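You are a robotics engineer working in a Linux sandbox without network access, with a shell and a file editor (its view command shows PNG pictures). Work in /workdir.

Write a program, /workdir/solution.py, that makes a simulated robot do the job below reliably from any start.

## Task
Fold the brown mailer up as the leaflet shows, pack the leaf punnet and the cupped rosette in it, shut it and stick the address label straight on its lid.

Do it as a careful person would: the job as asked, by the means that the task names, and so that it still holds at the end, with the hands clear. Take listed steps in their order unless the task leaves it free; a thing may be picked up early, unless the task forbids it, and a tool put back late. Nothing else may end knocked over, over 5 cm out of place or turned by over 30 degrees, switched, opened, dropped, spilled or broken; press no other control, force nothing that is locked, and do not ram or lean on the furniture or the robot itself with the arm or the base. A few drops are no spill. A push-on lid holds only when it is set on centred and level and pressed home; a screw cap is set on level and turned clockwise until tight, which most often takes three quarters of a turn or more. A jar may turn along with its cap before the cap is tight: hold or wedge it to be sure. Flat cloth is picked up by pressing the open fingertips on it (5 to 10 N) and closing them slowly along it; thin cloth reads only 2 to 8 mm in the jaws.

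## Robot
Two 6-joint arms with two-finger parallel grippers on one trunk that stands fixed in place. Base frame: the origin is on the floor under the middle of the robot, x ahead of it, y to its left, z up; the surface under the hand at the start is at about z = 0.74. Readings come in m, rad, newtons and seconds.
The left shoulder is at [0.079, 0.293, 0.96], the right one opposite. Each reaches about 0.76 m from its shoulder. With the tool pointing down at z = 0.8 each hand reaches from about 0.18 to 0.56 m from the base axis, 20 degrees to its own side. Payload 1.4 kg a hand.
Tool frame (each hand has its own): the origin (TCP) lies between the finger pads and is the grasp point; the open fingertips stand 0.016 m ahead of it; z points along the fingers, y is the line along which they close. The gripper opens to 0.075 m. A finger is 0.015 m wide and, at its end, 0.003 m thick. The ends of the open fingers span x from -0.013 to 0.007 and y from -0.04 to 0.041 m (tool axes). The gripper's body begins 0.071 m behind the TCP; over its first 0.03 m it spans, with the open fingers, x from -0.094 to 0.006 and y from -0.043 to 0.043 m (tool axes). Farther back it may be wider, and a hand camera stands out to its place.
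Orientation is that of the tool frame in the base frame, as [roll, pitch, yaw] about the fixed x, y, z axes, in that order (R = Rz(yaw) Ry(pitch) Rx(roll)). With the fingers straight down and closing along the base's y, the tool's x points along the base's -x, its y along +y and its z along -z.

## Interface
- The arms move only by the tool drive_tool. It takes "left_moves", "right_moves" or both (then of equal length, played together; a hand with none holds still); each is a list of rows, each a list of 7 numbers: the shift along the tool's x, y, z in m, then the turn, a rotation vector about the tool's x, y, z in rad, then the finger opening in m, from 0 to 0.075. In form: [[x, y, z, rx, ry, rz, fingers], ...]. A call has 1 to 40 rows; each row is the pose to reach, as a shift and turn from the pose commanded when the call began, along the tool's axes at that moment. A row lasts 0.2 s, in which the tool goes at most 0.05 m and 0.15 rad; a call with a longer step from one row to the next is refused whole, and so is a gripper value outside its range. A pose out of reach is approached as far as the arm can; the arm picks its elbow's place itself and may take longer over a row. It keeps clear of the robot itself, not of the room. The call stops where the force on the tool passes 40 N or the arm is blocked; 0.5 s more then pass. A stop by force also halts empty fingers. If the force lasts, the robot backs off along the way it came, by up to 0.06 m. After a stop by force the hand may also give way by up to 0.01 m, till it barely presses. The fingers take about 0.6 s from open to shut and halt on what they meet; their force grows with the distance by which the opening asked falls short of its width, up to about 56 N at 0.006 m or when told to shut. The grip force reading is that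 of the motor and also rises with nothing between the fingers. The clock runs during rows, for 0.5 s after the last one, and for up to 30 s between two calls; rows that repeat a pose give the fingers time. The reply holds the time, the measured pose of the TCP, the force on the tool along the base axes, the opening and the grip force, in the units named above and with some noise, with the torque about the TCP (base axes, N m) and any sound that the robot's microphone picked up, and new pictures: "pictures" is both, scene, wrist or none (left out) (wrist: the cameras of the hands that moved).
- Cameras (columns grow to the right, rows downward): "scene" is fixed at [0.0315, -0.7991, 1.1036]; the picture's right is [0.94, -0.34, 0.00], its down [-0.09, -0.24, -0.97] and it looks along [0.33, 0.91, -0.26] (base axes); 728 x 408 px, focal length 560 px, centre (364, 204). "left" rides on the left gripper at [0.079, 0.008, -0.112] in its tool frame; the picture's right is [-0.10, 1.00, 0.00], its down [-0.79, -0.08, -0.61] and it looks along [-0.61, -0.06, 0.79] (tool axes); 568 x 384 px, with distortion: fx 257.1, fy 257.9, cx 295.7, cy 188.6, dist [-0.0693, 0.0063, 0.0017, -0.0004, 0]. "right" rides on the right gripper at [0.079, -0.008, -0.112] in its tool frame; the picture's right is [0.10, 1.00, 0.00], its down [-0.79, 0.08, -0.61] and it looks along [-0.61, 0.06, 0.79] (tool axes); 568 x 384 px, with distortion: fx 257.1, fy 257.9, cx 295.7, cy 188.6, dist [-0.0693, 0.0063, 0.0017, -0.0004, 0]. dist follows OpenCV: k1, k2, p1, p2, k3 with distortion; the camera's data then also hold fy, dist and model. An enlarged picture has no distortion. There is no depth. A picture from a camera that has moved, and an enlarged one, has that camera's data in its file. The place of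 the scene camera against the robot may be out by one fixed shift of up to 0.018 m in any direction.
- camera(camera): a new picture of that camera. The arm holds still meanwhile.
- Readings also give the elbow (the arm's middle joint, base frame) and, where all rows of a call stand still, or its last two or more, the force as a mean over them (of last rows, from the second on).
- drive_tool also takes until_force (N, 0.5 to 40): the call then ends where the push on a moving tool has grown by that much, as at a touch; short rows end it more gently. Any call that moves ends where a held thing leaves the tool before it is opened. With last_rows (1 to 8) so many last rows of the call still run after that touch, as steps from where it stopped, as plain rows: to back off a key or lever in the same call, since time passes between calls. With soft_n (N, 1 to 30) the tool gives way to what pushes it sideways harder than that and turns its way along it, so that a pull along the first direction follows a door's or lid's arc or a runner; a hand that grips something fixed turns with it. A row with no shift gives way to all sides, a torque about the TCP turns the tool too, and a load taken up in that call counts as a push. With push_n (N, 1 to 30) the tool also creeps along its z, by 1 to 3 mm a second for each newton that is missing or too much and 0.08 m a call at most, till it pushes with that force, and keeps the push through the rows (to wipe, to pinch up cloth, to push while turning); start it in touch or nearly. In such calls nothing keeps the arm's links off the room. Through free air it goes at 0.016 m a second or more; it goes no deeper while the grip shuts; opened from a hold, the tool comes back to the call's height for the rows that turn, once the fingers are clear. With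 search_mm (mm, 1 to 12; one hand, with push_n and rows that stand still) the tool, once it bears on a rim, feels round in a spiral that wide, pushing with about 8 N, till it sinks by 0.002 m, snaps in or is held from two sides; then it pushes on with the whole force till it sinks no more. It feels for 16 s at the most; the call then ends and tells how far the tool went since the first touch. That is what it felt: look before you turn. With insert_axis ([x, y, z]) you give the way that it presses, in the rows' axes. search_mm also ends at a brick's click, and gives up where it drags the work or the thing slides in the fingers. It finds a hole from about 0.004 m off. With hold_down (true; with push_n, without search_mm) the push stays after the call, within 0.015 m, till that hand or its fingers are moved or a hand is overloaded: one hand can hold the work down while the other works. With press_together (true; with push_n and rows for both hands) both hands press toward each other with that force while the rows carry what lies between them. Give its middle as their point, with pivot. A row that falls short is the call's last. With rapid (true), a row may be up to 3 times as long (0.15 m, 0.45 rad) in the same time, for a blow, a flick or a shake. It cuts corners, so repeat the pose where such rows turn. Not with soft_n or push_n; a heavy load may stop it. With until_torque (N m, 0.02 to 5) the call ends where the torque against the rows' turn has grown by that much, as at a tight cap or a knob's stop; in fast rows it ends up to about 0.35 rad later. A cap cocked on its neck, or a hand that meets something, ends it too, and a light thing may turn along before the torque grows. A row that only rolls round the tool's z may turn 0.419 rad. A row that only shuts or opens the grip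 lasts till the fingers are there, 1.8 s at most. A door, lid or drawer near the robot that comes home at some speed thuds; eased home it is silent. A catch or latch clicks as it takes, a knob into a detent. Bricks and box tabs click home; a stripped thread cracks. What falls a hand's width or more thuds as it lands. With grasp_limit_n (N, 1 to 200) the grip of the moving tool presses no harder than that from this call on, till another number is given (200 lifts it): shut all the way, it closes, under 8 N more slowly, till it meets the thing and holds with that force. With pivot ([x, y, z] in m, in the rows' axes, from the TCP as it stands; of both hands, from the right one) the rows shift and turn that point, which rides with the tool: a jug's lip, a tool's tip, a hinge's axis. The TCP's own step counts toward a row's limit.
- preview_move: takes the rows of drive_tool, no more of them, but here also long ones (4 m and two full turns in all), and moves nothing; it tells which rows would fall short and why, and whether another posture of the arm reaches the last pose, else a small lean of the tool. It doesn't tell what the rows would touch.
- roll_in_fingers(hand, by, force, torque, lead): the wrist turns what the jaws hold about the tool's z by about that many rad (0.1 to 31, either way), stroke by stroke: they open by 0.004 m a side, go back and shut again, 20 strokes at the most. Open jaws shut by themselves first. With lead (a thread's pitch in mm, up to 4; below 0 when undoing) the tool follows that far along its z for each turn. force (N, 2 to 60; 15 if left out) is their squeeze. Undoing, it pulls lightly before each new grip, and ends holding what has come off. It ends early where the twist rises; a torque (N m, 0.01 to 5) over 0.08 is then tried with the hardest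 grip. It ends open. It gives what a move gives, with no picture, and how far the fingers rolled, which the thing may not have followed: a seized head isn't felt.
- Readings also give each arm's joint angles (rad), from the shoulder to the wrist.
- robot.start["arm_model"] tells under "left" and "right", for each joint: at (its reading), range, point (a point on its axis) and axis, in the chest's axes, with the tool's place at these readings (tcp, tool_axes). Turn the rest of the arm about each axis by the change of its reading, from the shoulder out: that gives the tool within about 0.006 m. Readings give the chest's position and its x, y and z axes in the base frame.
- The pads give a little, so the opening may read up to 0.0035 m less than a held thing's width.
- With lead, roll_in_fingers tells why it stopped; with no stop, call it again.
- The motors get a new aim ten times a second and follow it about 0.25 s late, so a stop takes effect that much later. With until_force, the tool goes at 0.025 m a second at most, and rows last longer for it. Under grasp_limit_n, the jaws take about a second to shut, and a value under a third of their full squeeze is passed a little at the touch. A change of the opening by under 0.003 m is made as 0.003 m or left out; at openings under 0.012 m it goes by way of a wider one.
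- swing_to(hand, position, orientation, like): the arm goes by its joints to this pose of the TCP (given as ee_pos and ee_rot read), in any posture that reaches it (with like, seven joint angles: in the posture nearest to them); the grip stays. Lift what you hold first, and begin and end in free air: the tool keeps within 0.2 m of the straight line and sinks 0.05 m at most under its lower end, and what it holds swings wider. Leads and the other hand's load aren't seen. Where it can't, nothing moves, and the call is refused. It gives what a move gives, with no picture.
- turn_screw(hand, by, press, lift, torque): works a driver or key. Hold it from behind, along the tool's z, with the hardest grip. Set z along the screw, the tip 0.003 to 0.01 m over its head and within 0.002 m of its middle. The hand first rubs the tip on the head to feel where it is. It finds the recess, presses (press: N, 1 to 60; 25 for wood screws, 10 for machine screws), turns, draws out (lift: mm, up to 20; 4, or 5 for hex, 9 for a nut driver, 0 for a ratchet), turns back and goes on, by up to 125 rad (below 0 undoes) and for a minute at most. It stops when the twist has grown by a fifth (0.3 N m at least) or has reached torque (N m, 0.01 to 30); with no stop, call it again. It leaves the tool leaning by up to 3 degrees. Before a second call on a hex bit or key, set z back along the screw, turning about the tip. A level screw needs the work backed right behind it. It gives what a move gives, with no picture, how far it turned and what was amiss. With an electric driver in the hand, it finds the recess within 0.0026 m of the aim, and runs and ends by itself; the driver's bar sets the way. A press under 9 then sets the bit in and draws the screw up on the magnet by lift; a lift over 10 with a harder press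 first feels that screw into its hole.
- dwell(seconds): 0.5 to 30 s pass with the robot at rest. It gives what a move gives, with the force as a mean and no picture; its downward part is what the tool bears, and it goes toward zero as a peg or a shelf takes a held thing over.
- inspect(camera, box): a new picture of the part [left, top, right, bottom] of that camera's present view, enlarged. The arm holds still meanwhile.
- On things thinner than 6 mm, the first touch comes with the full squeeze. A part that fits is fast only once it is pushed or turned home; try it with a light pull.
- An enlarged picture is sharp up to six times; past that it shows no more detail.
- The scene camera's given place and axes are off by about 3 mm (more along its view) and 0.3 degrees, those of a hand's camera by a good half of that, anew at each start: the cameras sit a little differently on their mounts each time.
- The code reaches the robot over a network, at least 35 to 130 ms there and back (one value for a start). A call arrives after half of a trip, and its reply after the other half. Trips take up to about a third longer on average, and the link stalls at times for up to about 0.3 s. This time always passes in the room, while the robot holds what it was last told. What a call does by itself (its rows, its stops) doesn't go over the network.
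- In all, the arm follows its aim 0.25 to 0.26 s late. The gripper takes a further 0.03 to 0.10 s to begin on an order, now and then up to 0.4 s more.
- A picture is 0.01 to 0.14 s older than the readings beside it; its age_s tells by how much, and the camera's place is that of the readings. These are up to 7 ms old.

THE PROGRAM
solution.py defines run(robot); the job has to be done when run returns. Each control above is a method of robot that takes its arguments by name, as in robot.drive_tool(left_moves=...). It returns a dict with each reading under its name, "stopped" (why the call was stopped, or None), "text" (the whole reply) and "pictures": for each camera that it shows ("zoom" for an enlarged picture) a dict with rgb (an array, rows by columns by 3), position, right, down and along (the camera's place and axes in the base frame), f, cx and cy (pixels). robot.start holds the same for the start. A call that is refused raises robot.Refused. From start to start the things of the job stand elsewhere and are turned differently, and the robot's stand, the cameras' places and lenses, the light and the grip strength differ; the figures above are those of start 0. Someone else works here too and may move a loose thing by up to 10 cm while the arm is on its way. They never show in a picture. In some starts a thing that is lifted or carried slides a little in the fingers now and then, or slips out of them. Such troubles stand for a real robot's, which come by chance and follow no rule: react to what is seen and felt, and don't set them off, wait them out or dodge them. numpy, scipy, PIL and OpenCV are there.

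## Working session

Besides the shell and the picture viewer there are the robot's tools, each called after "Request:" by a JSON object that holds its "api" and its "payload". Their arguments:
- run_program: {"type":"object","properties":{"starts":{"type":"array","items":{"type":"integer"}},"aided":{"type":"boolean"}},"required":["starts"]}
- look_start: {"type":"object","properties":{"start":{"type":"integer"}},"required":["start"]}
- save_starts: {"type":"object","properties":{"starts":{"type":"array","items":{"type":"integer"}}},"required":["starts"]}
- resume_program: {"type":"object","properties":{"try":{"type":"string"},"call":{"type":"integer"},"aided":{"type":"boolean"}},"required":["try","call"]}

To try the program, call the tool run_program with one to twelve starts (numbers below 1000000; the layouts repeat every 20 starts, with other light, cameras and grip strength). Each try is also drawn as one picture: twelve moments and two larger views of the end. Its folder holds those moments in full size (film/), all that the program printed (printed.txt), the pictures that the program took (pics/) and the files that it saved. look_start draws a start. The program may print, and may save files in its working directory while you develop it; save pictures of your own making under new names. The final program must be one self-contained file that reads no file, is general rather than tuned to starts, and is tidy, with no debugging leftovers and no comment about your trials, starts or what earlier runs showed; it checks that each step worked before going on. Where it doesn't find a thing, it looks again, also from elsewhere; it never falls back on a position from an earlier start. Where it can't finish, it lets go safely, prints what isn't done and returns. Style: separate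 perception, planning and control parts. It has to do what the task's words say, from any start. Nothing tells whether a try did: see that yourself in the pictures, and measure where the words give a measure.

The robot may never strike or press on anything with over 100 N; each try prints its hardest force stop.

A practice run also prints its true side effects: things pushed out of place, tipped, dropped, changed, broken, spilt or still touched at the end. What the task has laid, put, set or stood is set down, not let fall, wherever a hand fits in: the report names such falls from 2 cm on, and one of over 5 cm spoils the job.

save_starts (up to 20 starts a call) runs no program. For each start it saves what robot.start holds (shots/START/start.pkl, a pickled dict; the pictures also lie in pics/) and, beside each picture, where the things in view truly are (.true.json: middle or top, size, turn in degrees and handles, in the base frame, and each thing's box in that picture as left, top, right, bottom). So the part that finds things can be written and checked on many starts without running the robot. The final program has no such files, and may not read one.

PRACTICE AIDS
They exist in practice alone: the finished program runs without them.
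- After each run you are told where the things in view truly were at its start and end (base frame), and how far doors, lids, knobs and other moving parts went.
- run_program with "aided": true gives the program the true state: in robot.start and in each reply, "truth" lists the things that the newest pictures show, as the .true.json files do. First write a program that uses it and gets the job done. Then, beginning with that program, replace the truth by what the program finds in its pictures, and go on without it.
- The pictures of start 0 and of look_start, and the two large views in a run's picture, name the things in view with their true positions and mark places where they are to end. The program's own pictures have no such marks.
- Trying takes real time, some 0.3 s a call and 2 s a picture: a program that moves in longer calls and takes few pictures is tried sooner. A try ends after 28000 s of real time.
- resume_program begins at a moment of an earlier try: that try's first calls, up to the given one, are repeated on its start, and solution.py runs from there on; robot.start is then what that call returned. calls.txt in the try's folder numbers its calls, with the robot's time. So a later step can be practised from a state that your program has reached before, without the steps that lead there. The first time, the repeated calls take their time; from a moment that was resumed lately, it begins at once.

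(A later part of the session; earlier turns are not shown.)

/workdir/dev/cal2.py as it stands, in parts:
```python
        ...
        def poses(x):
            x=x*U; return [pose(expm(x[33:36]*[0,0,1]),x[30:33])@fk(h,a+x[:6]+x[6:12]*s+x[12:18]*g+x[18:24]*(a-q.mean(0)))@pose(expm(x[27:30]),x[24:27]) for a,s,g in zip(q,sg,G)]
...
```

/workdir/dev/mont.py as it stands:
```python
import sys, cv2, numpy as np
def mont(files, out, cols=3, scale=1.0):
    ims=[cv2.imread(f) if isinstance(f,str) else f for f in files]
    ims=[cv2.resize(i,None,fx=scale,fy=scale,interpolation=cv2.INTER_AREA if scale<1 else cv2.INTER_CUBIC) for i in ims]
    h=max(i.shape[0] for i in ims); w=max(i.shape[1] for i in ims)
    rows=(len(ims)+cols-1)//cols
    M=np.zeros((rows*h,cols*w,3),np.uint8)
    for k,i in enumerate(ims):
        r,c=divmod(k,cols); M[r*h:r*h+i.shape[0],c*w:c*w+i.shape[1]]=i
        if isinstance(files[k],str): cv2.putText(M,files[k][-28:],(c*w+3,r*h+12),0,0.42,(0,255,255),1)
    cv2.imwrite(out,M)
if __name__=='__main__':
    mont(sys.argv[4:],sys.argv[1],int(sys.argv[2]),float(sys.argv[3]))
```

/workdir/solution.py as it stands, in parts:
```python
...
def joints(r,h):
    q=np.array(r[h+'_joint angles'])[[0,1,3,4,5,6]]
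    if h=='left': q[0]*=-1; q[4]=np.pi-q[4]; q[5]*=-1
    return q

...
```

```bash
cd /workdir; mkdir -p src; cat > src/a_geom.py <<'E'
import cv2
import numpy as np
from scipy.optimize import least_squares
from scipy.spatial.transform import Rotation

# ======================================================================
# Geometry and arm kinematics
# ======================================================================

X, Y, Z = np.eye(3)
MM = 0.001
DEG = np.pi / 180
HANDS = ("left", "right")


class Trouble(Exception):
    """A step cannot be done, or did not work."""


def unit(v):
    v = np.asarray(v, float)
    return v / np.linalg.norm(v)


def rot_x(a):
    c, s = np.cos(a), np.sin(a)
    return np.array([[1, 0, 0], [0, c, -s], [0, s, c]])


def rot_y(a):
    c, s = np.cos(a), np.sin(a)
    return np.array([[c, 0, s], [0, 1, 0], [-s, 0, c]])


def rot_z(a):
    c, s = np.cos(a), np.sin(a)
    return np.array([[c, -s, 0], [s, c, 0], [0, 0, 1]])


def from_rotvec(v):
    return cv2.Rodrigues(np.array(v, float))[0]


def to_rotvec(R):
    return Rotation.from_matrix(R).as_rotvec()


def pose(R, p):
    T = np.eye(4)
    T[:3, :3] = R
    T[:3, 3] = p
    return T


def shift(p):
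    return pose(np.eye(3), p)


def twist(x):
    """The pose made of the shift x[:3] and the rotation vector x[3:6]."""
    return pose(from_rotvec(x[3:6]), x[:3])


def untwist(T):
    return np.r_[T[:3, 3], to_rotvec(T[:3, :3])]


def inv(T):
    return pose(T[:3, :3].T, -T[:3, :3].T @ T[:3, 3])


def apply(T, points):
    return np.asarray(points, float) @ T[:3, :3].T + T[:3, 3]


def axes(z, x_hint):
    """The orientation with the given z axis whose x axis is nearest to the hint."""
    z = unit(z)
    x = unit(x_hint - z * np.dot(x_hint, z))
    return np.column_stack([x, np.cross(z, x), z])


def heading(a):
    return np.array([np.cos(a), np.sin(a), 0.0])


def wrap(a):
    return (a + np.pi) % (2 * np.pi) - np.pi


DOWN = np.diag([-1.0, 1.0, -1.0])
SHOULDER = {"left": np.array([0.06, 0.3, 0.96]), "right": np.array([0.06, -0.3, 0.96])}
SHOULDER_OFFSET, UPPER_ARM, WRIST_LINK = 0.02, 0.264, 0.074
FOREARM, FOREARM_BEND = np.hypot(0.245, 0.06), np.arctan2(0.06, 0.245)
WRIST_TO_TCP = np.array([0.044, 0.0, 0.1663])
JOINT_LOW = np.array([-2.58, -1.535, FOREARM_BEND + 0.2, -1.535, 0.035, -2.059])
JOINT_HIGH = np.array([2.58, 2.059, 3.054, 1.535, 3.106, 2.059])
TIP = np.array([-0.001, 0.0, 0.016])


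def chain(hand, q):
    """Points on the six joint axes, the axes, and the pose of the TCP."""
    turret = rot_z(q[0])
    shoulder = SHOULDER[hand] + turret[:, 0] * SHOULDER_OFFSET
    elbow = shoulder + turret @ rot_y(q[1])[:, 2] * UPPER_ARM
    wrist = elbow + turret @ rot_y(q[1] + q[2] - FOREARM_BEND)[:, 2] * FOREARM
    pitched = turret @ rot_y(q[1] + q[2] + q[3] - np.pi)
    centre = wrist - pitched[:, 2] * WRIST_LINK
    yawed = pitched @ rot_x(np.pi / 2 - q[4])
    R = yawed @ rot_z(-q[5]) @ DOWN
    points = np.array([SHOULDER[hand], shoulder, elbow, wrist, centre, centre])
    directions = np.array([Z, turret[:, 1], turret[:, 1], turret[:, 1], -pitched[:, 0], -yawed[:, 2]])
    return points, directions, pose(R, centre + R @ WRIST_TO_TCP)


def forward(hand, q):
    return chain(hand, q)[2]


def jacobian(hand, q, point=TIP):
    points, directions, T = chain(hand, q)
    return np.vstack([np.cross(directions, apply(T, point) - points).T, directions.T])


def inverse(hand, T):
    """Joint angles for a pose of the TCP, or None where the arm is too short."""
    R = T[:3, :3]
    centre = T[:3, 3] - R @ WRIST_TO_TCP - SHOULDER[hand]
    turret = np.arctan2(centre[1], centre[0])
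    local = rot_z(-turret) @ R
    yaw = -np.arcsin(np.clip(local[1, 2], -1, 1))
    pitch = np.arctan2(-local[0, 2], -local[2, 2])
    out = np.hypot(centre[0], centre[1]) - SHOULDER_OFFSET + WRIST_LINK * np.sin(pitch)
    up = centre[2] + WRIST_LINK * np.cos(pitch)
    c = (out * out + up * up - UPPER_ARM ** 2 - FOREARM ** 2) / (2 * UPPER_ARM * FOREARM)
    if abs(c) > 1:
        return None
    bend = np.arccos(c)
    q2 = np.arctan2(out, up) - np.arctan2(FOREARM * np.sin(bend), UPPER_ARM + FOREARM * c)
    q3 = bend + FOREARM_BEND
    rest = (rot_y(pitch) @ rot_x(-yaw)).T @ local @ DOWN
    return np.array([turret, q2, q3, pitch + np.pi - q2 - q3, yaw + np.pi / 2, -np.arctan2(rest[1, 0], rest[0, 0])])


def joint_margin(q):
    return -1.0 if q is None else min((q - JOINT_LOW).min(), (JOINT_HIGH - q).min())


def gravity_torque(hand, q):
    """A rough figure for the torque that the arm's own weight puts on each joint."""
    p, directions, T = chain(hand, q)
    masses = ((1.5, (p[1] + p[2]) / 2, 2), (1.0, (p[2] + p[3]) / 2, 3), (0.8, p[4], 4),
              (0.75, p[4] + 0.07 * T[:3, 2], 6))
    torque = np.zeros(6)
    for mass, centre, count in masses:
        arm = centre - p[:count]
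        torque[:count] += 9.81 * mass * (directions[:count, 1] * arm[:, 0] - directions[:count, 0] * arm[:, 1])
    return torque


def read_pose(reply, hand):
    return pose(Rotation.from_euler("xyz", reply[hand + "_ee_rot"]).as_matrix(), reply[hand + "_ee_pos"])


def tip_pose(R, p, point=TIP):
    """The pose of the TCP that puts a point of the tool at p."""
    return pose(R, np.asarray(p, float) - R @ point)


def blend(A, B, t, point=TIP):
    """A pose between A and B, such that the given point of the tool goes straight."""
    R = A[:3, :3] @ from_rotvec(t * to_rotvec(A[:3, :3].T @ B[:3, :3]))
    return tip_pose(R, (1 - t) * apply(A, point) + t * apply(B, point), point)

E
cat > src/c_cam.py <<'E'

# ======================================================================
# Perception: cameras
# ======================================================================

class Picture:
    """A picture with its lens and the pose of its camera in the base frame."""

    def __init__(self, data):
        self.rgb = np.asarray(data["rgb"])
        self.height, self.width = self.rgb.shape[:2]
        self.focal = np.array([data["f"], data.get("fy", data["f"])], float)
        self.centre = np.array([data["cx"], data["cy"]], float) - PIXEL_ORIGIN
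        self.dist = None if data.get("dist") is None else np.asarray(data["dist"], float)
        U, _, V = np.linalg.svd(np.array([data["right"], data["down"], data["along"]], float).T)
        self.pose = pose(U @ V, data["position"])
        self.hand = None
        self.free = np.ones((self.height, self.width), np.float32)

    def pixels(self, points):
        """Where points given in the camera's frame appear."""
        depth = np.maximum(points[..., 2], 1e-3)
        x, y = points[..., 0] / depth, points[..., 1] / depth
        if self.dist is not None:
            k1, k2, p1, p2, k3 = self.dist
            r2 = np.minimum(x * x + y * y, 4.0)
            gain = 1 + r2 * (k1 + r2 * (k2 + r2 * k3))
            x, y = (x * gain + 2 * p1 * x * y + p2 * (r2 + 2 * x * x),
                    y * gain + p1 * (r2 + 2 * y * y) + 2 * p2 * x * y)
        return self.centre + self.focal * np.stack([x, y], -1)

    def project(self, points):
        return self.pixels(apply(inv(self.pose), points))

    def rays(self, pixels):
        """Directions of sight in the base frame."""
        seen = (np.asarray(pixels, float) - self.centre) / self.focal
        x, y = seen[..., 0], seen[..., 1]
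        if self.dist is not None:
            k1, k2, p1, p2, k3 = self.dist
            for _ in range(8):
                r2 = x * x + y * y
                gain = 1 + r2 * (k1 + r2 * (k2 + r2 * k3))
                x, y = ((seen[..., 0] - 2 * p1 * x * y - p2 * (r2 + 2 * x * x)) / gain,
                        (seen[..., 1] - p1 * (r2 + 2 * y * y) - 2 * p2 * x * y) / gain)
        return np.stack([x, y, np.ones_like(x)], -1) @ self.pose[:3, :3].T

    def on_level(self, pixels, z):
        rays = self.rays(pixels)
        return self.pose[:3, 3] + rays * ((z - self.pose[2, 3]) / rays[..., 2:3])

    def sees(self, points):
        """Which points, given in the camera's frame, fall on a free part of the picture."""
        ahead = (points[..., 2] > 0.02) & (np.hypot(points[..., 0], points[..., 1]) < 1.7 * points[..., 2])
        return ahead & (sample(self.free, self.pixels(points), 0.0) > 0.99)

    def brightness(self, blur):
        return np.log(cv2.GaussianBlur(self.rgb.astype(np.float32).sum(2), (0, 0), blur) + 30)

    def level_view(self, image, z, corner, size, cell):
        """An image of this camera redrawn on a level plane (rows along x), and where it is valid."""
        i, j = np.meshgrid(np.arange(size[0]), np.arange(size[1]), indexing="ij")
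        points = apply(inv(self.pose), np.stack([corner[0] + i * cell, corner[1] + j * cell, np.full(i.shape, z)], -1))
        return sample(image, self.pixels(points)), self.sees(points)


PIXEL_ORIGIN = 0.0


def sample(image, pixels, outside=None):
    """Values of an image at fractional pixels."""
    shape = pixels.shape[:-1]
    flat = np.clip(pixels.reshape(-1, 2), -1e4, 1e4).astype(np.float32)
    count = len(flat)
    if count == 0:
        return np.zeros(shape + image.shape[2:], image.dtype)
    flat = np.resize(flat, (-(-count // 512), 512, 2))
    border = cv2.BORDER_REPLICATE if outside is None else cv2.BORDER_CONSTANT
    values = cv2.remap(image, flat, None, cv2.INTER_LINEAR, borderMode=border, borderValue=outside or 0)
    return values.reshape((-1,) + image.shape[2:])[:count].reshape(shape + image.shape[2:])

E
cat > src/d_flat.py <<'E'

# ======================================================================
# Perception: the flat blank, and the calibration of the arms against it
# ======================================================================

CARD = 0.003
BLANK_HALF = MM * np.array([
    (0, 265), (48, 265), (54, 263.7), (61.4, 258.6), (66.2, 251), (67.6, 245), (67.6, 208), (72.7, 208),
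    (72.7, 201.4), (126.3, 182.1), (126.3, 155.8), (117.6, 144.1), (106, 131.8), (98.7, 125.7), (90.6, 120.7),
    (81, 117.1), (72.5, 116.4), (72.3, 112.9), (79.8, 112.9), (80.5, 110.2), (100.3, 109.3), (125.1, 94.6),
    (125.1, 56.9), (121.3, 53.3), (125, 50.6), (147.6, 50.6), (147.6, 46.5), (214.6, 43.7), (214.6, 10),
    (217, 5), (217, 0), (217, -5), (214.6, -10), (214.6, -43.7), (147.6, -46.5), (147.6, -50.6), (125, -50.6),
    (121.3, -53.3), (125.1, -56.9), (125.1, -94.6), (100.3, -109.3), (80.5, -110.2), (79.8, -112.9),
    (11.5, -112.9), (8, -104), (0, -101)])
SLOT = MM * np.array([(74, 11.3), (74, -11.3), (79.3, -11.3), (79.3, 11.3), (74, 11.3)])


def outline_samples(step=0.003):
    """Points along the upper edges of the flat blank, and their outward normals."""
    points, normals = [], []
    for line in (BLANK_HALF, SLOT):
        for a, b in zip(line[:-1], line[1:]):
            length = np.linalg.norm(b - a)
            if length > 0.007:
                along = (b - a) / length
                for s in np.linspace(0.002, length - 0.002, max(2, int(length / step))):
                    for side in (1, -1):
                        points.append(np.r_[(a + s * along) * [side, 1], CARD / 2])
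                        normals.append([-side * along[1], along[0], 0])
    return np.array(points), np.array(normals)


OUTLINE, OUTLINE_NORMALS = outline_samples()


def search_blank(picture, table, count=4):
    """Likely poses of the flat blank, best first, by matching its outline all over the table."""
    cell, corner, size = 0.004, (-0.1, -0.6), (240, 300)
    view, valid = picture.level_view(picture.brightness(1.0), table + CARD, corner, size, cell)
    valid = cv2.erode(valid.astype(np.uint8), np.ones((3, 3), np.uint8))
    slope = np.stack([cv2.Sobel(view, cv2.CV_32F, 0, 1), cv2.Sobel(view, cv2.CV_32F, 1, 0)], -1) / 4
    slope *= (valid / np.maximum(np.linalg.norm(slope, axis=2), 0.15))[..., None]
    slope = cv2.GaussianBlur(slope, (0, 0), 1.3)
    reach, found = 72, []
    for yaw in np.arange(0, 360, 3) * DEG:
        R = rot_z(yaw)
        cells = np.round(OUTLINE @ R.T / cell).astype(int) + reach
        template = np.zeros((2 * reach + 1, 2 * reach + 1, 2), np.float32)
        np.add.at(template, (cells[:, 0], cells[:, 1]), -(OUTLINE_NORMALS @ R.T)[:, :2])
        score = cv2.matchTemplate(slope, template, cv2.TM_CCORR)
        i, j = np.unravel_index(score.argmax(), score.shape)
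        found.append((score[i, j], yaw, [corner[0] + (i + reach) * cell, corner[1] + (j + reach) * cell]))
    best = []
    for _, yaw, xy in sorted(found, key=lambda f: -f[0]):
        if all(abs(wrap(yaw - other)) > 5 * DEG for other, _ in best):
            best.append((yaw, xy))
    return [pose(rot_z(yaw), [*xy, table + CARD / 2]) for yaw, xy in best[:count]]


class OutlineFit:
    """The pose of the flat blank in a camera's frame, fitted to the edges of its picture."""

    def __init__(self, picture, start, reaches):
        image = picture.brightness(0.7)
        self.pose = start
        for reach in reaches:
            points = apply(self.pose, OUTLINE)
            at = picture.pixels(points)
            along = picture.pixels(apply(self.pose, OUTLINE + np.cross(OUTLINE_NORMALS, Z) * MM)) - at
            across = np.c_[-along[:, 1], along[:, 0]] / (np.linalg.norm(along, axis=1, keepdims=True) + 1e-9)
            outward = picture.pixels(apply(self.pose, OUTLINE + OUTLINE_NORMALS * MM)) - at
            across *= np.sign((outward * across).sum(1, keepdims=True))
            offset, fall = steepest_fall(image, at, across, reach)
            visible = picture.sees(points)
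            usable = visible & (fall > 0.04)
            slopes = np.stack([((picture.pixels(apply(twist(1e-4 * e), points)) - at) * across).sum(1) / 1e-4
                               for e in np.eye(6)], 1)
            step = np.zeros(6)
            for _ in range(5):
                weight = usable / (1 + ((offset - slopes @ step) / (0.2 * reach + 0.1)) ** 2)
                self.information = slopes.T @ (slopes * weight[:, None]) + np.diag([1e4] * 3 + [1e2] * 3)
                step = np.linalg.solve(self.information, slopes.T @ (weight * offset))
            self.pose = twist(step) @ self.pose
        self.matched = int((usable & (np.abs(offset - slopes @ step) < 1)).sum())
        self.share = self.matched / max(int(visible.sum()), 1)
        self.good = self.matched > 70 and self.share > 0.62


def steepest_fall(image, at, across, reach):
    """Offset and size of the steepest fall in brightness along short lines through the given pixels."""
    steps = np.arange(-reach - 1, reach + 1.01, 0.5)
    profile = sample(image, at[:, None] + steps[None, :, None] * across[:, None])
    fall = profile[:, :-4] - profile[:, 4:]
    k, rows = np.clip(fall.argmax(1), 1, fall.shape[1] - 2), np.arange(len(at))
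    a, b, c = fall[rows, k - 1], fall[rows, k], fall[rows, k + 1]
    return steps[k + 2] + 0.5 * np.clip(0.5 * (a - c) / np.minimum(a - 2 * b + c, -1e-6), -1, 1), b


def fit_blank(picture, guess, doubt):
    """Fit the blank near a guessed pose, when the camera's aim may be out by the angle `doubt`."""
    start = inv(picture.pose) @ guess
    if doubt > 0:
        image, best = picture.brightness(2.5), -np.inf
        points = apply(start, OUTLINE[::3])
        beside = apply(start, (OUTLINE + OUTLINE_NORMALS * MM)[::3])
        span = np.arange(-doubt, doubt + 1e-6, 0.8 * DEG)
        for roll in span[::2]:
            turns = [from_rotvec([a, b, roll]) for a in span for b in span]
            turned = points @ np.transpose(turns, (0, 2, 1))
            at = picture.pixels(turned)
            out = picture.pixels(beside @ np.transpose(turns, (0, 2, 1))) - at
            out *= 4 / (np.linalg.norm(out, axis=-1, keepdims=True) + 1e-9)
            fall = np.clip(sample(image, at - out) - sample(image, at + out), -0.1, 0.2)
            score = (fall * picture.sees(turned)).sum(1)
            if score.max() > best:
                best, turn = score.max(), turns[score.argmax()]
        start = pose(turn, np.zeros(3)) @ start
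    return OutlineFit(picture, start, (12, 10, 8, 6, 5, 4, 3, 3, 2, 2))


class Calibration:
    """How a hand truly lies, given its motors' readings."""

    PRIOR = np.r_[np.zeros(6), np.array([0.15, 0.11, 0.05, 0.09, 0.1, 0.06]) * DEG, 0.07 * DEG, 0.04 * DEG,
                  0.7 * DEG, np.zeros(6)]
    SPREAD = np.r_[np.full(6, 3 * DEG), np.full(6, 0.06 * DEG), 0.05 * DEG, 0.05 * DEG, 0.3 * DEG,
                   np.full(3, 1.2 * MM), np.full(3, 0.15 * DEG)]

    def __init__(self, hand, values=None):
        self.hand = hand
        self.values = self.PRIOR.copy() if values is None else values
        self.mount_error = twist(self.values[15:21])

    def error(self, q, sense, weight=None):
        """True minus read joint angles: offsets, play against the last motion, and sag."""
        weight = gravity_torque(self.hand, q) if weight is None else weight
        sag = np.r_[0, self.values[12:15], self.values[14], 0]
        return self.values[:6] - self.values[6:12] * sense + sag * weight

    def tool(self, q, sense, weight=None):
        return forward(self.hand, q + self.error(q, sense, weight))


def calibrate(sightings, blank, table):
    """Fit both arms' calibrations and the pose of the flat blank to (picture, outline fit) pairs."""
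    size = len(Calibration.PRIOR)
    floor = np.diag([0.3 * MM] * 3 + [0.06 * DEG] * 3) ** 2
    whiten = [np.linalg.inv(np.linalg.cholesky(np.linalg.inv(fit.information) + floor)) for _, fit in sightings]
    weights = [gravity_torque(p.hand, p.joints) for p, _ in sightings]

    def unpack(x):
        arms = {h: Calibration(h, Calibration.PRIOR + Calibration.SPREAD * x[k * size:(k + 1) * size])
                for k, h in enumerate(HANDS)}
        moved = pose(rot_z(0.1 * x[-1]) @ blank[:3, :3], [*(blank[:2, 3] + 0.05 * x[-4:-2]), table + CARD / 2 + 2 * MM * x[-2]])
        return arms, moved

    def residuals(x):
        arms, moved = unpack(x)
        out = [x]
        for (p, fit), W, weight in zip(sightings, whiten, weights):
            camera = arms[p.hand].tool(p.joints, p.sense, weight) @ arms[p.hand].mount_error @ p.mount
            r = W @ untwist(inv(camera) @ moved @ inv(fit.pose))
            out.append(r / (1 + r @ r / 40) ** 0.25)
        return np.concatenate(out)

    return unpack(least_squares(residuals, np.zeros(2 * size + 4), max_nfev=15).x)

E
cat > src/f_ctl.py <<'E'

# ======================================================================
# Control
# ======================================================================

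OPEN = 0.075


class Arm:
    """What is known of one arm, and the commands that make up for its friction."""

    def __init__(self, hand, reply):
        self.hand = hand
        self.calibration = Calibration(hand)
        self.friction = np.array([0.36, 1.4, 1.0, 0.8, 0.7, 0.75]) * DEG
        self.commanded = read_pose(reply, hand)
        self.joints = inverse(hand, self.commanded)
        self.aim = self.joints.copy()
        self.sense = np.zeros(6)
        self.bias = np.zeros(6)
        self.opening = self.width = reply[hand + "_grip_width"]
        self.goal = self.tool()

    def tool(self):
        """The true pose of the TCP."""
        return self.calibration.tool(self.joints, self.sense)

    def tip(self):
        return apply(self.tool(), TIP)

    def lag(self):
        """How far the fingertips have stayed from where they were sent."""
        return self.tip() - apply(self.goal, TIP)

    def reading_for(self, T):
        q = inverse(self.hand, T)
        return None if q is None else q - self.calibration.error(q, self.sense)

    def margin(self, T):
        return joint_margin(self.reading_for(T))

    def command_for(self, T):
        """The pose to command next so that the TCP truly goes to T."""
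        q = inverse(self.hand, T)
        if q is None:
            raise Trouble(f"the {self.hand} arm cannot reach that far")
        aim = q - self.calibration.error(q, 0)
        self.sense = np.clip(self.sense + (aim - self.aim) / 0.0015, -1, 1)
        self.aim, self.goal = aim, T
        q = aim + self.sense * (self.friction + self.calibration.values[6:12]) + self.bias
        if joint_margin(q) < -0.1:
            raise Trouble(f"the {self.hand} arm's joints do not allow that pose")
        return forward(self.hand, np.clip(q, JOINT_LOW + 0.004, JOINT_HIGH - 0.004))

    def shortfall(self):
        """By how much each joint's reading falls short of its aim."""
        return self.aim + self.sense * self.calibration.values[6:12] - self.joints

    def trim(self, gain=1.0, limit=np.inf):
        """Lean the commands on by what the joints fell short."""
        short = self.shortfall()
        short[np.abs(short) < 0.0012] = 0
        back = (short * self.sense < 0) | (np.abs(self.sense) < 1)
        self.sense = np.where(back & (short != 0), np.sign(short), self.sense)
        self.bias = np.clip(self.bias + gain * np.where(back, 0, short), -limit, limit)

    def update(self, reply):
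        self.joints = inverse(self.hand, read_pose(reply, self.hand))
        self.width = reply[self.hand + "_grip_width"]
        self.force = np.array(reply[self.hand + "_contact_force"])


class Rig:
    """Moves the hands along true poses and takes pictures with true camera poses."""

    def __init__(self, robot):
        self.robot = robot
        self.arms = {h: Arm(h, robot.start) for h in HANDS}
        self.reply = robot.start
        self.heard = []

    def __getitem__(self, hand):
        return self.arms[hand]

    def play(self, tracks, openings=None, **options):
        """Run one true pose a row for each hand in `tracks`; shorter tracks wait at their end."""
        count = max(len(track) for track in tracks.values())
        commands = {}
        for hand, track in tracks.items():
            arm = self.arms[hand]
            widths = (openings or {}).get(hand, arm.opening)
            widths = list(np.atleast_1d(widths))
            track, widths = list(track) + [track[-1]] * count, widths + [widths[-1]] * count
            commands[hand] = [(arm.command_for(T), float(np.clip(w, 0, OPEN))) for T, w in zip(track[:count], widths)]
        commands = self._within_row_limits(commands)
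        count = len(next(iter(commands.values())))
        for first in range(0, count, 40):
            moves = {}
            for hand, rows in commands.items():
                arm, rows = self.arms[hand], rows[first:first + 40]
                back = inv(arm.commanded)
                moves[hand + "_moves"] = [[*map(float, untwist(back @ T)), w] for T, w in rows]
                arm.commanded, arm.opening = rows[-1]
            self._take(self.robot.drive_tool(**moves, **options))
            if self.reply["stopped"] or "short" in self.reply["text"]:
                return False
        return True

    def _within_row_limits(self, commands):
        last = {h: self.arms[h].commanded for h in commands}
        split = {h: [] for h in commands}
        for rows in zip(*commands.values()):
            steps = [untwist(inv(last[h]) @ T) for h, (T, _) in zip(commands, rows)]
            parts = int(max(max(np.linalg.norm(s[:3]) / 0.047, np.linalg.norm(s[3:]) / 0.14) for s in steps)) + 1
            for h, (T, width) in zip(commands, rows):
                split[h] += [(blend(last[h], T, k / parts, np.zeros(3)), width) for k in range(1, parts + 1)]
                last[h] = T
        return split

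    def _take(self, reply):
        self.reply = reply
        for arm in self.arms.values():
            arm.update(reply)

    def line(self, hand, poses, speed):
        """Rows that take the fingertips straight through the given poses, at `speed` in m/s."""
        rows, last = [], self.arms[hand].goal
        for T in poses:
            way = np.linalg.norm(apply(T, TIP) - apply(last, TIP))
            turn = np.linalg.norm(to_rotvec(last[:3, :3].T @ T[:3, :3]))
            count = int(max(way / (0.2 * speed), turn / min(0.11, 1.2 * speed))) + 1
            rows += [blend(last, T, k / count) for k in range(1, count + 1)]
            last = T
        return rows

    def swing(self, hand, poses):
        """Rows that go through the given poses evenly in the joints."""
        rows, last = [], inverse(hand, self.arms[hand].goal)
        for T in poses:
            q = inverse(hand, T)
            if q is None:
                raise Trouble(f"the {hand} arm cannot reach that far")
            count = int(np.abs(q - last).max() / 0.08) + 1
            rows += [forward(hand, last + (q - last) * k / count) for k in range(1, count + 1)]
            last = q
        return rows

    def eased(self, hand, rows):
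        """The same rows with a gentle end."""
        before = rows[-2] if len(rows) > 1 else self.arms[hand].goal
        return rows[:-1] + [blend(before, rows[-1], t) for t in (0.6, 0.9, 1.0, 1.0)]

    def move(self, hand, *poses, speed=0.08, opening=None, **options):
        rows = self.eased(hand, self.line(hand, poses, speed))
        return self.play({hand: rows}, None if opening is None else {hand: opening}, **options)

    def settle(self, hand, tolerance=0.0008, tries=4, limit=0.03):
        """Trim the commands till the fingertips are where they were sent."""
        arm = self.arms[hand]
        for _ in range(tries):
            if np.linalg.norm(arm.lag()) < tolerance:
                return True
            arm.trim(limit=limit)
            self.play({hand: [arm.goal] * 2})
        return np.linalg.norm(arm.lag()) < tolerance

    def grip(self, hand, opening, rows=4, **options):
        return self.play({hand: [self.arms[hand].goal] * rows}, {hand: opening}, **options)

    def look(self, camera, box=None):
        """A new picture, enlarged if a box is given, with the true pose of its camera."""
        if box is None:
            picture = Picture(self.robot.camera(camera=camera)["pictures"][camera])
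        else:
            picture = Picture(self.robot.inspect(camera=camera, box=[int(b) for b in box])["pictures"]["zoom"])
        if camera in HANDS:
            arm = self.arms[camera]
            picture.hand, picture.joints, picture.sense = camera, arm.joints.copy(), arm.sense.copy()
            picture.mount = inv(forward(camera, arm.joints)) @ picture.pose
            picture.pose = arm.tool() @ arm.calibration.mount_error @ picture.mount
        mask_hands(picture, self.arms)
        return picture

E
cat > dev/e3.py <<'E'

def mask_hands(p,arms):
    g=p.rgb.astype(np.float32); s=(g[...,0]-g[...,2])/(g[...,0]+g[...,2]+10); d=(cv2.GaussianBlur(s,(0,0),1.5)<0.08).astype(np.uint8)
    if p.hand and p.dist is not None:
        d[:130]=0; d[265:]=1; p.free=(cv2.dilate(d,np.ones((9,9)))==0).astype(np.float32)
    p.free[:4]=p.free[-4:]=0; p.free[:,:4]=p.free[:,-4:]=0

def survey(rig):
    table=0.74
    park={h:tip_pose(rot_z(s*0.3)@DOWN,[0.30,-s*0.27,0.93]) for h,s in (('left',-1),('right',1))}
    rig.play({h:rig.eased(h,rig.swing(h,[park[h]])) for h in HANDS},{h:OPEN for h in HANDS})
    sight=[]; blank=None; lags={h:[] for h in HANDS}
    for h,s in (('right',1),('left',-1)):
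        arm=rig[h]
        T=tip_pose(rot_z(s*1.0)@rot_y(-0.2)@DOWN,[0.29,-s*0.16,0.94])
        rig.play({h:rig.eased(h,rig.swing(h,[T]))}); p=rig.look(h)
        fits=[fit_blank(p,B,0) for B in search_blank(p,table)]; f=max(fits,key=lambda f:f.matched)
        print(h,[(x.matched,round(x.share,2)) for x in fits])
        assert f.good
        sight.append((p,f))
        if blank is None:
            B=p.pose@f.pose; blank=pose(rot_z(np.arctan2(B[1,0],B[0,0])),[B[0,3],B[1,3],table+CARD/2])
        cal,blank=calibrate(sight,blank,table); arm.calibration=cal[h]; arm.goal=arm.tool()
        for k,(yaw,tx,ty,u,v,w) in enumerate(((0.9,0,-0.3,0.12,-0.02,0.13),(1.5,0.3,-0.1,0.1,0.06,0.09),(1.7,-0.4,-0.5,0.07,0.05,0.1),(0.9,-0.5,-0.1,0.04,0.0,0.08),(0.1,-0.2,-0.4,0.02,-0.02,0.11),(0.1,0.5,-0.2,0.0,0.0,0.07),(0.7,0.35,-0.55,0.05,0.0,0.06),(1.0,0,0,0.1,0.0,0.07))):
            T=tip_pose(rot_z(s*yaw)@rot_y(ty)@rot_x(s*tx)@DOWN,apply(blank,[s*u,v,w]))
            if arm.margin(T)<0.05: print('skip',k); continue
            rig.play({h:rig.eased(h,rig.swing(h,[T]))}); p=rig.look(h)
            lags[h].append((arm.sense.copy(),arm.shortfall()))
            f=fit_blank(p,blank,(3.2 if k<2 else 1.6)*DEG); D=untwist(inv(p.pose)@blank@inv(f.pose))
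            print(h,k,f.matched,round(f.share,2),'pred err',(D[:3]*1000).round(1),(D[3:]/DEG).round(2),'short',(arm.shortfall()*arm.sense/DEG).round(1))
            if f.good: sight.append((p,f))
            if k<3 or k==7: cal,blank=calibrate(sight,blank,table); arm.calibration=cal[h]; arm.goal=arm.calibration.tool(arm.aim,0)
        arm.friction+=np.median([a*b for a,b in lags[h]],0); print('friction',arm.friction/DEG)
        rig.play({h:rig.eased(h,rig.swing(h,[park[h]]))})
    cal,blank=calibrate(sight,blank,table)
    for h in HANDS: rig[h].calibration=cal[h]; rig[h].goal=cal[h].tool(rig[h].aim,0); print(h,cal[h].values[:15]/DEG,cal[h].values[15:18]*1000)
    print('blank',blank[:3,3]*1000,np.arctan2(blank[1,0],blank[0,0])/DEG)
    return blank

def run(robot):
    robot=Spy(robot); rig=Rig(robot); blank=survey(rig)
    checkpoint(robot,'cal',rig,blank)
    h='right'; arm=rig[h]; cam=Picture(robot.start['pictures']['scene'])
    for which,g in (('y',0.075),('x',0.075),('x',0.0)):
        p=np.array([0.36,-0.36,0.93]); d=unit(cam.pose[:3,3]-p-[0,0,0.04]); z=unit(-Z+d*d[2])
        R=axes(z,np.cross(d,z)*-1 if which=='y' else d)
        if arm.margin(tip_pose(R,p))<0: R=R@rot_z(np.pi)
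        rig.play({h:rig.eased(h,rig.swing(h,[tip_pose(R,p)]))},{h:g}); rig.settle(h)
        x,y=cam.project(p+[0,0,0.07]); z1=rig.look('scene',[x-150,y-85,x+150,y+85]); x,y=cam.project(p+[0,0,0.02]); z2=rig.look('scene',[x-62,y-35,x+62,y+35])
        keep(f'por_{which}{g}',(z1,z2,arm.tool(),rig.look(h)))
    rng=np.random.default_rng(0); R=rot_z(1.0)@rot_y(-0.3)@DOWN; p=apply(blank,[0.1,0,0.06])
    rig.play({h:rig.eased(h,rig.swing(h,[tip_pose(R,p)]))})
    for k in range(16):
        d=unit(rng.normal(size=3))*(0.03,0.01,0.004,0.002)[k//4]; p=p+d*[1,1,0.6]
        rig.move(h,tip_pose(R,p),speed=0.04); a=arm.lag()*1000; n=robot.calls; rig.settle(h); print(a.round(1),(arm.lag()*1000).round(1),robot.calls-n,(arm.bias/DEG).round(1))
E
cat > dev/spy.py <<'E'

import pickle,base64,zlib
np.set_printoptions(precision=2,suppress=True,linewidth=170)
class Spy:
    def __init__(s,robot,calls=0): s._r=robot; s.calls=calls; s.start=robot.start; s.Refused=robot.Refused; s.truth={}
    def __getattr__(s,n):
        f=getattr(s._r,n)
        def g(**k):
            r=f(**k); s.calls+=1
            if r.get('truth') and r.get('pictures'): s.truth={t['name'].replace('brown mailer ',''):t for t in r['truth']}
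            if r.get('stopped') or 'short' in r['text']: print('  !!',s.calls,r.get('stopped'),[l[:200] for l in r['text'].split('\n') if 'short' in l])
            for l in r['text'].split('\n'):
                if 'sound' in l or 'click' in l or 'thud' in l or 'heard' in l: print('  ~~',s.calls,l[:150])
            return r
        return g
def _plain(o):
    if isinstance(o,Spy): return None
    if type(o).__module__==Spy.__module__: return ('@',type(o).__name__,{k:_plain(v) for k,v in o.__dict__.items() if k!='reply'})
    if isinstance(o,dict): return {k:_plain(v) for k,v in o.items()}
    if isinstance(o,(list,tuple)): return type(o)(_plain(v) for v in o)
    return o
def _rich(o):
    if isinstance(o,tuple) and len(o)==3 and isinstance(o[0],str) and o[0]=='@':
        x=object.__new__(globals()[o[1]]); x.__dict__.update({k:_rich(v) for k,v in o[2].items()}); return x
    if isinstance(o,dict): return {k:_rich(v) for k,v in o.items()}
    if isinstance(o,(list,tuple)): return type(o)(_rich(v) for v in o)
    return o
def keep(name,o): open(name+'.pkz','wb').write(zlib.compress(pickle.dumps(_plain(o)),1))
def fetch(f): return _rich(pickle.loads(zlib.decompress(open(f,'rb').read())))
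def checkpoint(robot,name,*o): keep('ck_'+name,(robot.calls,o)); print('checkpoint',name,'call',robot.calls)
def restore(robot):
    calls,o=_rich(pickle.loads(zlib.decompress(base64.b64decode(CHECKPOINT))))
    robot=Spy(robot,calls); rig=o[0]; rig.robot=robot; rig.reply=robot.start
    return (robot,)+tuple(o)
E
cat > dev/build.py <<'E'
import sys,glob,base64
src=''.join(open(f).read() for f in sorted(glob.glob('/workdir/src/*.py')))+open('/workdir/dev/spy.py').read()
open('/workdir/dev/lib.py','w').write(src)
for a in sys.argv[1:]:
    src+=('\nCHECKPOINT=%r\n'%base64.b64encode(open(a,'rb').read()) if a.endswith('.pkz') else open(a).read())
if sys.argv[1:]: open('/workdir/solution.py','w').write(src); compile(src,'s','exec')
E
python3 dev/build.py dev/e3.py; cd dev; python3 - <<'E'
from lib import *
import time
exec(open('e3.py').read())
for s in range(20):
    d=pickle.load(open(f'../shots/{s}/start.pkl','rb')); o=[]
    for c in ('left','right','scene'):
        p=Picture(d['pictures'][c]); p.hand=c if c!='scene' else None; mask_hands(p,None); t=time.time()
        fits=[fit_blank(p,B,0) for B in search_blank(p,0.74)]; f=max(fits,key=lambda f:f.matched); B=p.pose@f.pose
        o.append(f"{c[0]} {f.matched} {f.share:.2f} {B[0,3]:.3f} {B[1,3]:.3f} {np.arctan2(B[1,0],B[0,0])/DEG:.0f}")
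    print(s,' | '.join(o),round(time.time()-t,1))
E
```

```text
0 l 250 0.97 0.255 -0.032 -129 | r 323 0.98 0.263 -0.020 -130 | s 300 0.59 0.265 -0.027 -127 0.6
1 l 258 0.96 0.283 -0.108 -82 | r 310 0.92 0.291 -0.096 -84 | s 458 0.90 0.277 -0.085 -84 0.6
2 l 392 0.98 0.353 0.037 -62 | r 431 0.95 0.336 0.031 -57 | s 482 0.95 0.343 0.046 -61 0.6
3 l 378 0.98 0.389 -0.029 -118 | r 448 0.95 0.402 -0.028 -114 | s 491 0.96 0.400 -0.029 -115 0.6
4 l 374 0.98 0.326 -0.100 -63 | r 330 0.90 0.311 -0.092 -65 | s 486 0.95 0.326 -0.107 -66 0.6
5 l 334 0.97 0.250 -0.014 -80 | r 309 0.93 0.249 -0.018 -81 | s 319 0.63 0.248 -0.011 -81 0.6
6 l 402 1.00 0.318 -0.128 -62 | r 330 0.95 0.305 -0.120 -68 | s 331 0.65 0.309 -0.120 -65 0.6
7 l 150 1.00 0.214 -0.118 -87 | r 296 0.94 0.246 -0.111 -82 | s 422 0.83 0.251 -0.111 -85 0.6
8 l 311 0.99 0.336 -0.069 -125 | r 335 0.99 0.336 -0.040 -128 | s 332 0.65 0.334 -0.045 -126 0.5
9 l 326 0.93 0.336 -0.028 -119 | r 462 0.92 0.327 0.007 -116 | s 486 0.95 0.329 -0.028 -119 0.6
10 l 407 0.96 0.370 -0.058 -65 | r 447 0.94 0.364 -0.051 -63 | s 476 0.93 0.366 -0.047 -62 0.5
11 l 220 0.99 0.309 0.097 -94 | r 402 0.98 0.279 0.078 -92 | s 442 0.87 0.283 0.103 -96 0.6
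12 l 362 0.99 0.286 -0.048 -73 | r 287 0.88 0.292 -0.028 -73 | s 365 0.72 0.295 -0.047 -73 0.6
13 l 470 1.00 0.367 0.102 -87 | r 388 0.85 0.356 0.132 -88 | s 506 0.99 0.351 0.117 -86 0.6
14 l 262 0.99 0.249 0.099 -101 | r 353 0.93 0.241 0.120 -104 | s 329 0.65 0.247 0.098 -102 0.6
15 l 320 1.00 0.363 -0.079 -73 | r 308 0.98 0.339 -0.050 -70 | s 476 0.93 0.370 -0.063 -73 0.6
16 l 348 0.99 0.307 -0.110 -79 | r 320 0.92 0.291 -0.096 -86 | s 313 0.61 0.302 -0.103 -84 0.6
17 l 329 0.82 0.403 -0.080 -104 | r 147 0.69 0.398 -0.074 -102 | s 446 0.87 0.400 -0.065 -105 0.6
18 l 275 0.99 0.265 0.097 -85 | r 387 0.95 0.260 0.103 -88 | s 399 0.78 0.256 0.093 -88 0.5
19 l 431 0.99 0.333 -0.145 -59 | r 366 0.93 0.340 -0.131 -56 | s 446 0.87 0.330 -0.124 -57 0.6
```

Request:
{"api": "run_program", "payload": {"starts": [1], "aided": true}}

```text
start 1: the program ran to its end; ended at 186 s after 135 calls; force stops 0; side effects: none; picture: runs/005_start1/film.png
truly, at the start (base frame, m): brown mailer middle [0.282, -0.097, 0.741], turned -84.0 degrees; leaf punnet middle [0.357, 0.23, 0.76], turned -59.0 degrees; brown mailer inside top [0.286, -0.096, 0.743], turned -84.0 degrees; cupped rosette middle [0.442, 0.282, 0.763], turned -59.0 degrees; address label middle [0.419, -0.427, 0.815], turned -106.0 degrees; brown mailer right back ear middle [0.371, -0.189, 0.741], turned to 0.0 degrees (shut 90.0, open 0.0); brown mailer right outer wall middle [0.294, -0.211, 0.741], turned to -0.0 degrees (shut 90.0, open 0.0); brown mailer left inner wall middle [0.264, 0.086, 0.741], turned to -0.0 degrees (shut 90.0, open 0.0); brown mailer right wall top middle [0.298, -0.246, 0.741], turned to -0.0 degrees (shut 90.0, open 0.0); brown mailer left wall top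 middle [0.267, 0.052, 0.741], turned to -0.0 degrees (shut 90.0, open 0.0); brown mailer back wall middle [0.363, -0.088, 0.741], turned to -0.0 degrees (shut 90.0, open 0.0); brown mailer right inner wall middle [0.301, -0.28, 0.741], turned to -0.0 degrees (shut 90.0, open 0.0); brown mailer right lid wing middle [0.45, -0.175, 0.741], turned to 0.0 degrees (shut 90.0, open 0.0); brown mailer left outer wall middle [0.271, 0.018, 0.741], turned to -0.0 degrees (shut 90.0, open 0.0); brown mailer left back ear middle [0.351, 0.012, 0.741], turned to 0.0 degrees (shut 90.0, open 0.0); brown mailer right front ear middle [0.214, -0.206, 0.741], turned to -0.0 degrees (shut 90.0, open 0.0)
truly, at the end (base frame, m): brown mailer middle [0.282, -0.097, 0.741], turned -84.0 degrees; leaf punnet middle [0.357, 0.23, 0.76], turned -59.0 degrees; brown mailer inside top [0.286, -0.096, 0.743], turned -84.0 degrees; cupped rosette middle [0.442, 0.282, 0.763], turned -59.0 degrees; address label middle [0.419, -0.427, 0.815], turned -106.0 degrees; brown mailer right outer wall middle [0.294, -0.211, 0.741], turned to -0.0 degrees (shut 90.0, open 0.0); brown mailer right wall top middle [0.298, -0.246, 0.741], turned to -0.0 degrees (shut 90.0, open 0.0); brown mailer right inner wall middle [0.301, -0.28, 0.741], turned to -0.0 degrees (shut 90.0, open 0.0); brown mailer right front ear middle [0.214, -0.206, 0.741], turned to -0.0 degrees (shut 90.0, open 0.0); brown mailer right back ear middle [0.371, -0.189, 0.741], turned to 0.0 degrees (shut 90.0, open 0.0); brown mailer front wall middle [0.203, -0.105, 0.741], turned to -0.0 degrees (shut 90.0, open 0.0); brown mailer back wall middle [0.363, -0.088, 0.741], turned to -0.0 degrees (shut 90.0, open 0.0); brown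 mailer right lid wing middle [0.45, -0.175, 0.741], turned to 0.0 degrees (shut 90.0, open 0.0); small brown potting board middle [0.4, 0.256, 0.746], turned -59.0 degrees; brown mailer lid middle [0.441, -0.08, 0.741], turned to -0.0 degrees (shut 90.0, open 0.0); brown mailer left front ear middle [0.193, -0.004, 0.741], turned to -0.0 degrees (shut 90.0, open 0.0)
truly, parts that move: brown mailer right back ear turns from 90 (shut) to 0 (open) degrees: 0 at the start, 0 to 0 on the way, 0 at the end; brown mailer right outer wall turns from 90 (shut) to 0 (open) degrees: -0 at the start, -0 to -0 on the way, -0 at the end; brown mailer left inner wall turns from 90 (shut) to 0 (open) degrees: -0 at the start, -0 to -0 on the way, -0 at the end; brown mailer right wall top turns from 90 (shut) to 0 (open) degrees: -0 at the start, -0 to -0 on the way, -0 at the end; brown mailer left wall top turns from 90 (shut) to 0 (open) degrees: -0 at the start, -0 to -0 on the way, -0 at the end; brown mailer back wall turns from 90 (shut) to 0 (open) degrees: -0 at the start, -0 to -0 on the way, -0 at the end; brown mailer right inner wall turns from 90 (shut) to 0 (open) degrees: -0 at the start, -0 to -0 on the way, -0 at the end; brown mailer right lid wing turns from 90 (shut) to 0 (open) degrees: 0 at the start, 0 to 0 on the way, 0 at the end

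right 6 313 0.82 pred err [-0.9 -0.5 -0.8] [-0.09  0.1  -0.04] short [ 0.3 -0.8 -0.3  0.2  0.8 -0. ]
right 7 179 0.64 pred err [-0.  -1.7  0.5] [0.18 0.04 0.12] short [-0.  -0.4  0.1  0.1  0.  -0. ]
friction [0.38 0.98 0.81 0.99 1.04 0.68]
left [(339, 0.83), (143, 0.35), (339, 0.83), (69, 0.16)]
left 0 328 0.81 pred err [-0.9 -1.5  0.5] [0.27 0.09 0.24] short [ 0.2 -0.6 -0.3  0.1  0.1  0.2]
left 1 270 0.78 pred err [ 0.1  3.6 -2.3] [0.01 0.23 0.29] short [ 0.2 -0.2 -0.2 -0.1  0.   0. ]
left 2 243 0.75 pred err [ 2.5 -0.3  1.5] [-0.09 -0.05  0.41] short [ 0.1  0.1  0.   0.4 -0.1 -0. ]
left 3 217 0.77 pred err [-0.9  0.2  0.8] [ 0.5   0.38 -0.08] short [-0.  -0.1 -0.  -0.2  0.3  0. ]
left 4 289 0.86 pred err [ 0.3 -3.5  1.1] [-0.01  0.25  0.17] short [ 0.1  0.8  0.1 -0.6  0.  -0.1]
left 5 258 0.96 pred err [ 1.9 -1.7  0.6] [-0.22 -0.14  0.31] short [ 0.   0.2 -0.3  0.1  0.1 -0.3]
left 6 306 0.77 pred err [ 0.5 -0.6 -0.2] [-0.01 -0.07  0.34] short [ 0.   0.1 -0.3 -0.1  0.   0. ]
left 7 180 0.73 pred err [ 0.4 -1.2  0.1] [ 0.22  0.12 -0.08] short [ 0.1 -0.2 -0.  -0.2 -0.  -0.2]
friction [0.43 1.39 0.88 0.7  0.73 0.73]
left [-1.29 -0.62 -0.1  -0.19 -2.95  1.52  0.19  0.08 -0.02  0.09  0.09  0.05  0.07  0.03  0.41] [1.81 0.57 0.21]
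right [-1.33 -0.74  0.64  1.52 -1.49 -0.68  0.23  0.08  0.02  0.03  0.08  0.15  0.04  0.02  0.52] [-0.65 -0.18 -0.79]
blank [277.62 -95.93 741.9 ] -84.85867633858959
checkpoint cal call 39
[ 1.  -0.8  0.8] [-1.1 -0.2 -0.2] 4 [ 0.1 -0.2 -0.  -0.1  0.   0.2]
[-2.3  0.3 -0.7] [-0.2  1.2  0.8] 4 [ 0.1 -0.2 -0.1  0.2  0.  -0.1]
[-2.2 -2.  -1.4] [ 0.2 -1.  -0.4] 4 [-0.  -0.1 -0.2  0.1  0.  -0.1]
[ 0.  -0.1  0.9] [0.3 0.1 0.6] 2 [ 0.1 -0.1 -0.1  0.   0.  -0.1]
[1.  0.3 0.7] [0.6 0.4 0.5] 4 [ 0.  -0.1 -0.3  0.   0.   0.1]
[3.1 2.2 2.4] [1.5 0.4 1.7] 4 [-0.1 -0.1 -0.4  0.2  0.   0.1]
[ 0.5 -1.1 -0.9] [ 0.5 -0.6  1.1] 4 [-0.2 -0.1 -0.1  0.2 -0.3 -0.3]
[-3.4 -0.4 -1.6] [ 0.1 -0.4 -0. ] 1 [-0.2 -0.1 -0.6  0.2 -0.3 -0.3]
[1.  0.5 0.2] [-1.4 -1.  -0.3] 4 [-0.1  0.1 -0.3  0.2 -0.2 -0.3]
[-1.6 -0.   0.7] [-4.2  0.2 -2.6] 4 [ 0.1  0.1  0.   0.1 -0.2 -0. ]
[-3.2  0.3 -1.1] [-2.4 -1.6 -2.1] 4 [-0.2  0.1 -0.1  0.1 -0.2 -0.3]
[-2.8 -2.6 -2.5] [-1.   0.4 -0.9] 4 [-0.6  0.1 -0.  -0.1 -0.4 -0.6]
[-0.4 -1.2 -0.2] [-1.7  0.6 -1. ] 4 [ 0.   0.  -0.1 -0.1 -0.3 -0.1]
[-3.   1.  -1.3] [1.3 0.8 0.8] 4 [-0.2  0.  -0.3 -0.1 -0.3 -0.2]
[ 0.6  0.2 -0.8] [0.6 0.4 0.3] 4 [ 0.  -0.1 -0.3 -0.  -0.3 -0.2]
[-0.4  0.1  0.3] [-0.4  0.1  0.3] 0 [ 0.  -0.1 -0.3 -0.  -0.3 -0.2]
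```

```bash
cd /workdir; R=$(ls -d runs/* | tail -1); echo $R; head -24 $R/printed.txt | cut -c1-200; ls $R
```

```text
runs/005_start1
right [(357, 0.9), (98, 0.19), (84, 0.17), (102, 0.2)]
right 0 378 0.83 pred err [ 0.3 -1.3  0.3] [-0.36  0.13 -0.06] short [ 0.2 -0.7 -0.3 -0.1  0.4  0.1]
right 1 346 0.84 pred err [-0.9 -0.3 -2.9] [-0.45 -0.41  0.01] short [ 0.  -0.2  0.3  0.4  0.1 -0.1]
right 2 242 0.78 pred err [-1.5  0.  -0.5] [-0.14  0.35 -0.31] short [ 0.  -0.4 -0.2  0.3  0.3 -0.2]
right 3 195 0.75 pred err [ 1.2 -2.4  0.2] [ 0.73 -0.23 -0.35] short [-0.1 -0.3  0.3  0.4  0.6 -0.2]
right 4 313 0.86 pred err [-0.9 -2.4  0.8] [ 0.3  -0.45 -0.34] short [-0.1 -0.3 -0.2 -0.1  0.   0.2]
right 5 222 0.8 pred err [-4.2 -0.4  0. ] [ 0.16  0.12 -0.08] short [ 0.  -0.8 -0.4  0.1  0.4 -0.2]
right 6 313 0.82 pred err [-0.9 -0.5 -0.8] [-0.09  0.1  -0.04] short [ 0.3 -0.8 -0.3  0.2  0.8 -0. ]
right 7 179 0.64 pred err [-0.  -1.7  0.5] [0.18 0.04 0.12] short [-0.  -0.4  0.1  0.1  0.  -0. ]
friction [0.38 0.98 0.81 0.99 1.04 0.68]
left [(339, 0.83), (143, 0.35), (339, 0.83), (69, 0.16)]
left 0 328 0.81 pred err [-0.9 -1.5  0.5] [0.27 0.09 0.24] short [ 0.2 -0.6 -0.3  0.1  0.1  0.2]
left 1 270 0.78 pred err [ 0.1  3.6 -2.3] [0.01 0.23 0.29] short [ 0.2 -0.2 -0.2 -0.1  0.   0. ]
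left 2 243 0.75 pred err [ 2.5 -0.3  1.5] [-0.09 -0.05  0.41] short [ 0.1  0.1  0.   0.4 -0.1 -0. ]
left 3 217 0.77 pred err [-0.9  0.2  0.8] [ 0.5   0.38 -0.08] short [-0.  -0.1 -0.  -0.2  0.3  0. ]
left 4 289 0.86 pred err [ 0.3 -3.5  1.1] [-0.01  0.25  0.17] short [ 0.1  0.8  0.1 -0.6  0.  -0.1]
left 5 258 0.96 pred err [ 1.9 -1.7  0.6] [-0.22 -0.14  0.31] short [ 0.   0.2 -0.3  0.1  0.1 -0.3]
left 6 306 0.77 pred err [ 0.5 -0.6 -0.2] [-0.01 -0.07  0.34] short [ 0.   0.1 -0.3 -0.1  0.   0. ]
left 7 180 0.73 pred err [ 0.4 -1.2  0.1] [ 0.22  0.12 -0.08] short [ 0.1 -0.2 -0.  -0.2 -0.  -0.2]
friction [0.43 1.39 0.88 0.7  0.73 0.73]
left [-1.29 -0.62 -0.1  -0.19 -2.95  1.52  0.19  0.08 -0.02  0.09  0.09  0.05  0.07  0.03  0.41] [1.81 0.57 0.21]
right [-1.33 -0.74  0.64  1.52 -1.49 -0.68  0.23  0.08  0.02  0.03  0.08  0.15  0.04  0.02  0.52] [-0.65 -0.18 -0.79]
blank [277.62 -95.93 741.9 ] -84.85867633858959
checkpoint cal call 39
calls.txt
ck_cal.pkz
film
film.png
pics
por_x0.0.pkz
por_x0.075.pkz
por_y0.075.pkz
printed.txt
solution.py
```

```bash
cd /workdir
cd dev; python3 - <<'E'
from lib import *
from mont import mont
ims=[]
for n in ('y0.075','x0.075','x0.0'):
    z1,z2,T,w=fetch(f'../runs/005_start1/por_{n}.pkz')
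    cam=apply(inv(T),z1.pose[:3,3]); print(n,cam)
    a,b=np.meshgrid(np.arange(-0.125,0.125,0.0004),np.arange(-0.2,0.04,0.0004))
    if n[0]=='y': P=np.stack([a-0.01,np.full_like(a,np.sign(cam[1])*0.04),b],-1)
    else: P=np.stack([np.zeros_like(a),a,b],-1)
    im=sample(z1.rgb,z1.project(apply(T,P)),0); im2=sample(z2.rgb,z2.project(apply(T,P)),0); m=cv2.erode(im2.min(2),np.ones((5,5)))>0; im[m]=im2[m]
    im=(255*(im/255.)**0.6).astype(np.uint8)[:,:,::-1].copy()
    for k in range(-120,121,20):
        x=int((k+125+(10 if n[0]=='y' else 0))/0.4); cv2.putText(im,str(k),(x-10,596),0,0.35,(0,0,255))
        for j in range(-200,41,20): cv2.circle(im,(x,int((j+200)/0.4)),1,(0,255,255),-1); cv2.putText(im,str(j),(0,int((j+200)/0.4)+4),0,0.35,(0,0,255))
    ims.append(im)
mont(ims,'a.png',3,1.0)
E
```

```text
y0.075 [-0.   -0.59 -0.02]
x0.075 [ 0.59  0.   -0.02]
x0.0 [ 0.59 -0.   -0.02]
```

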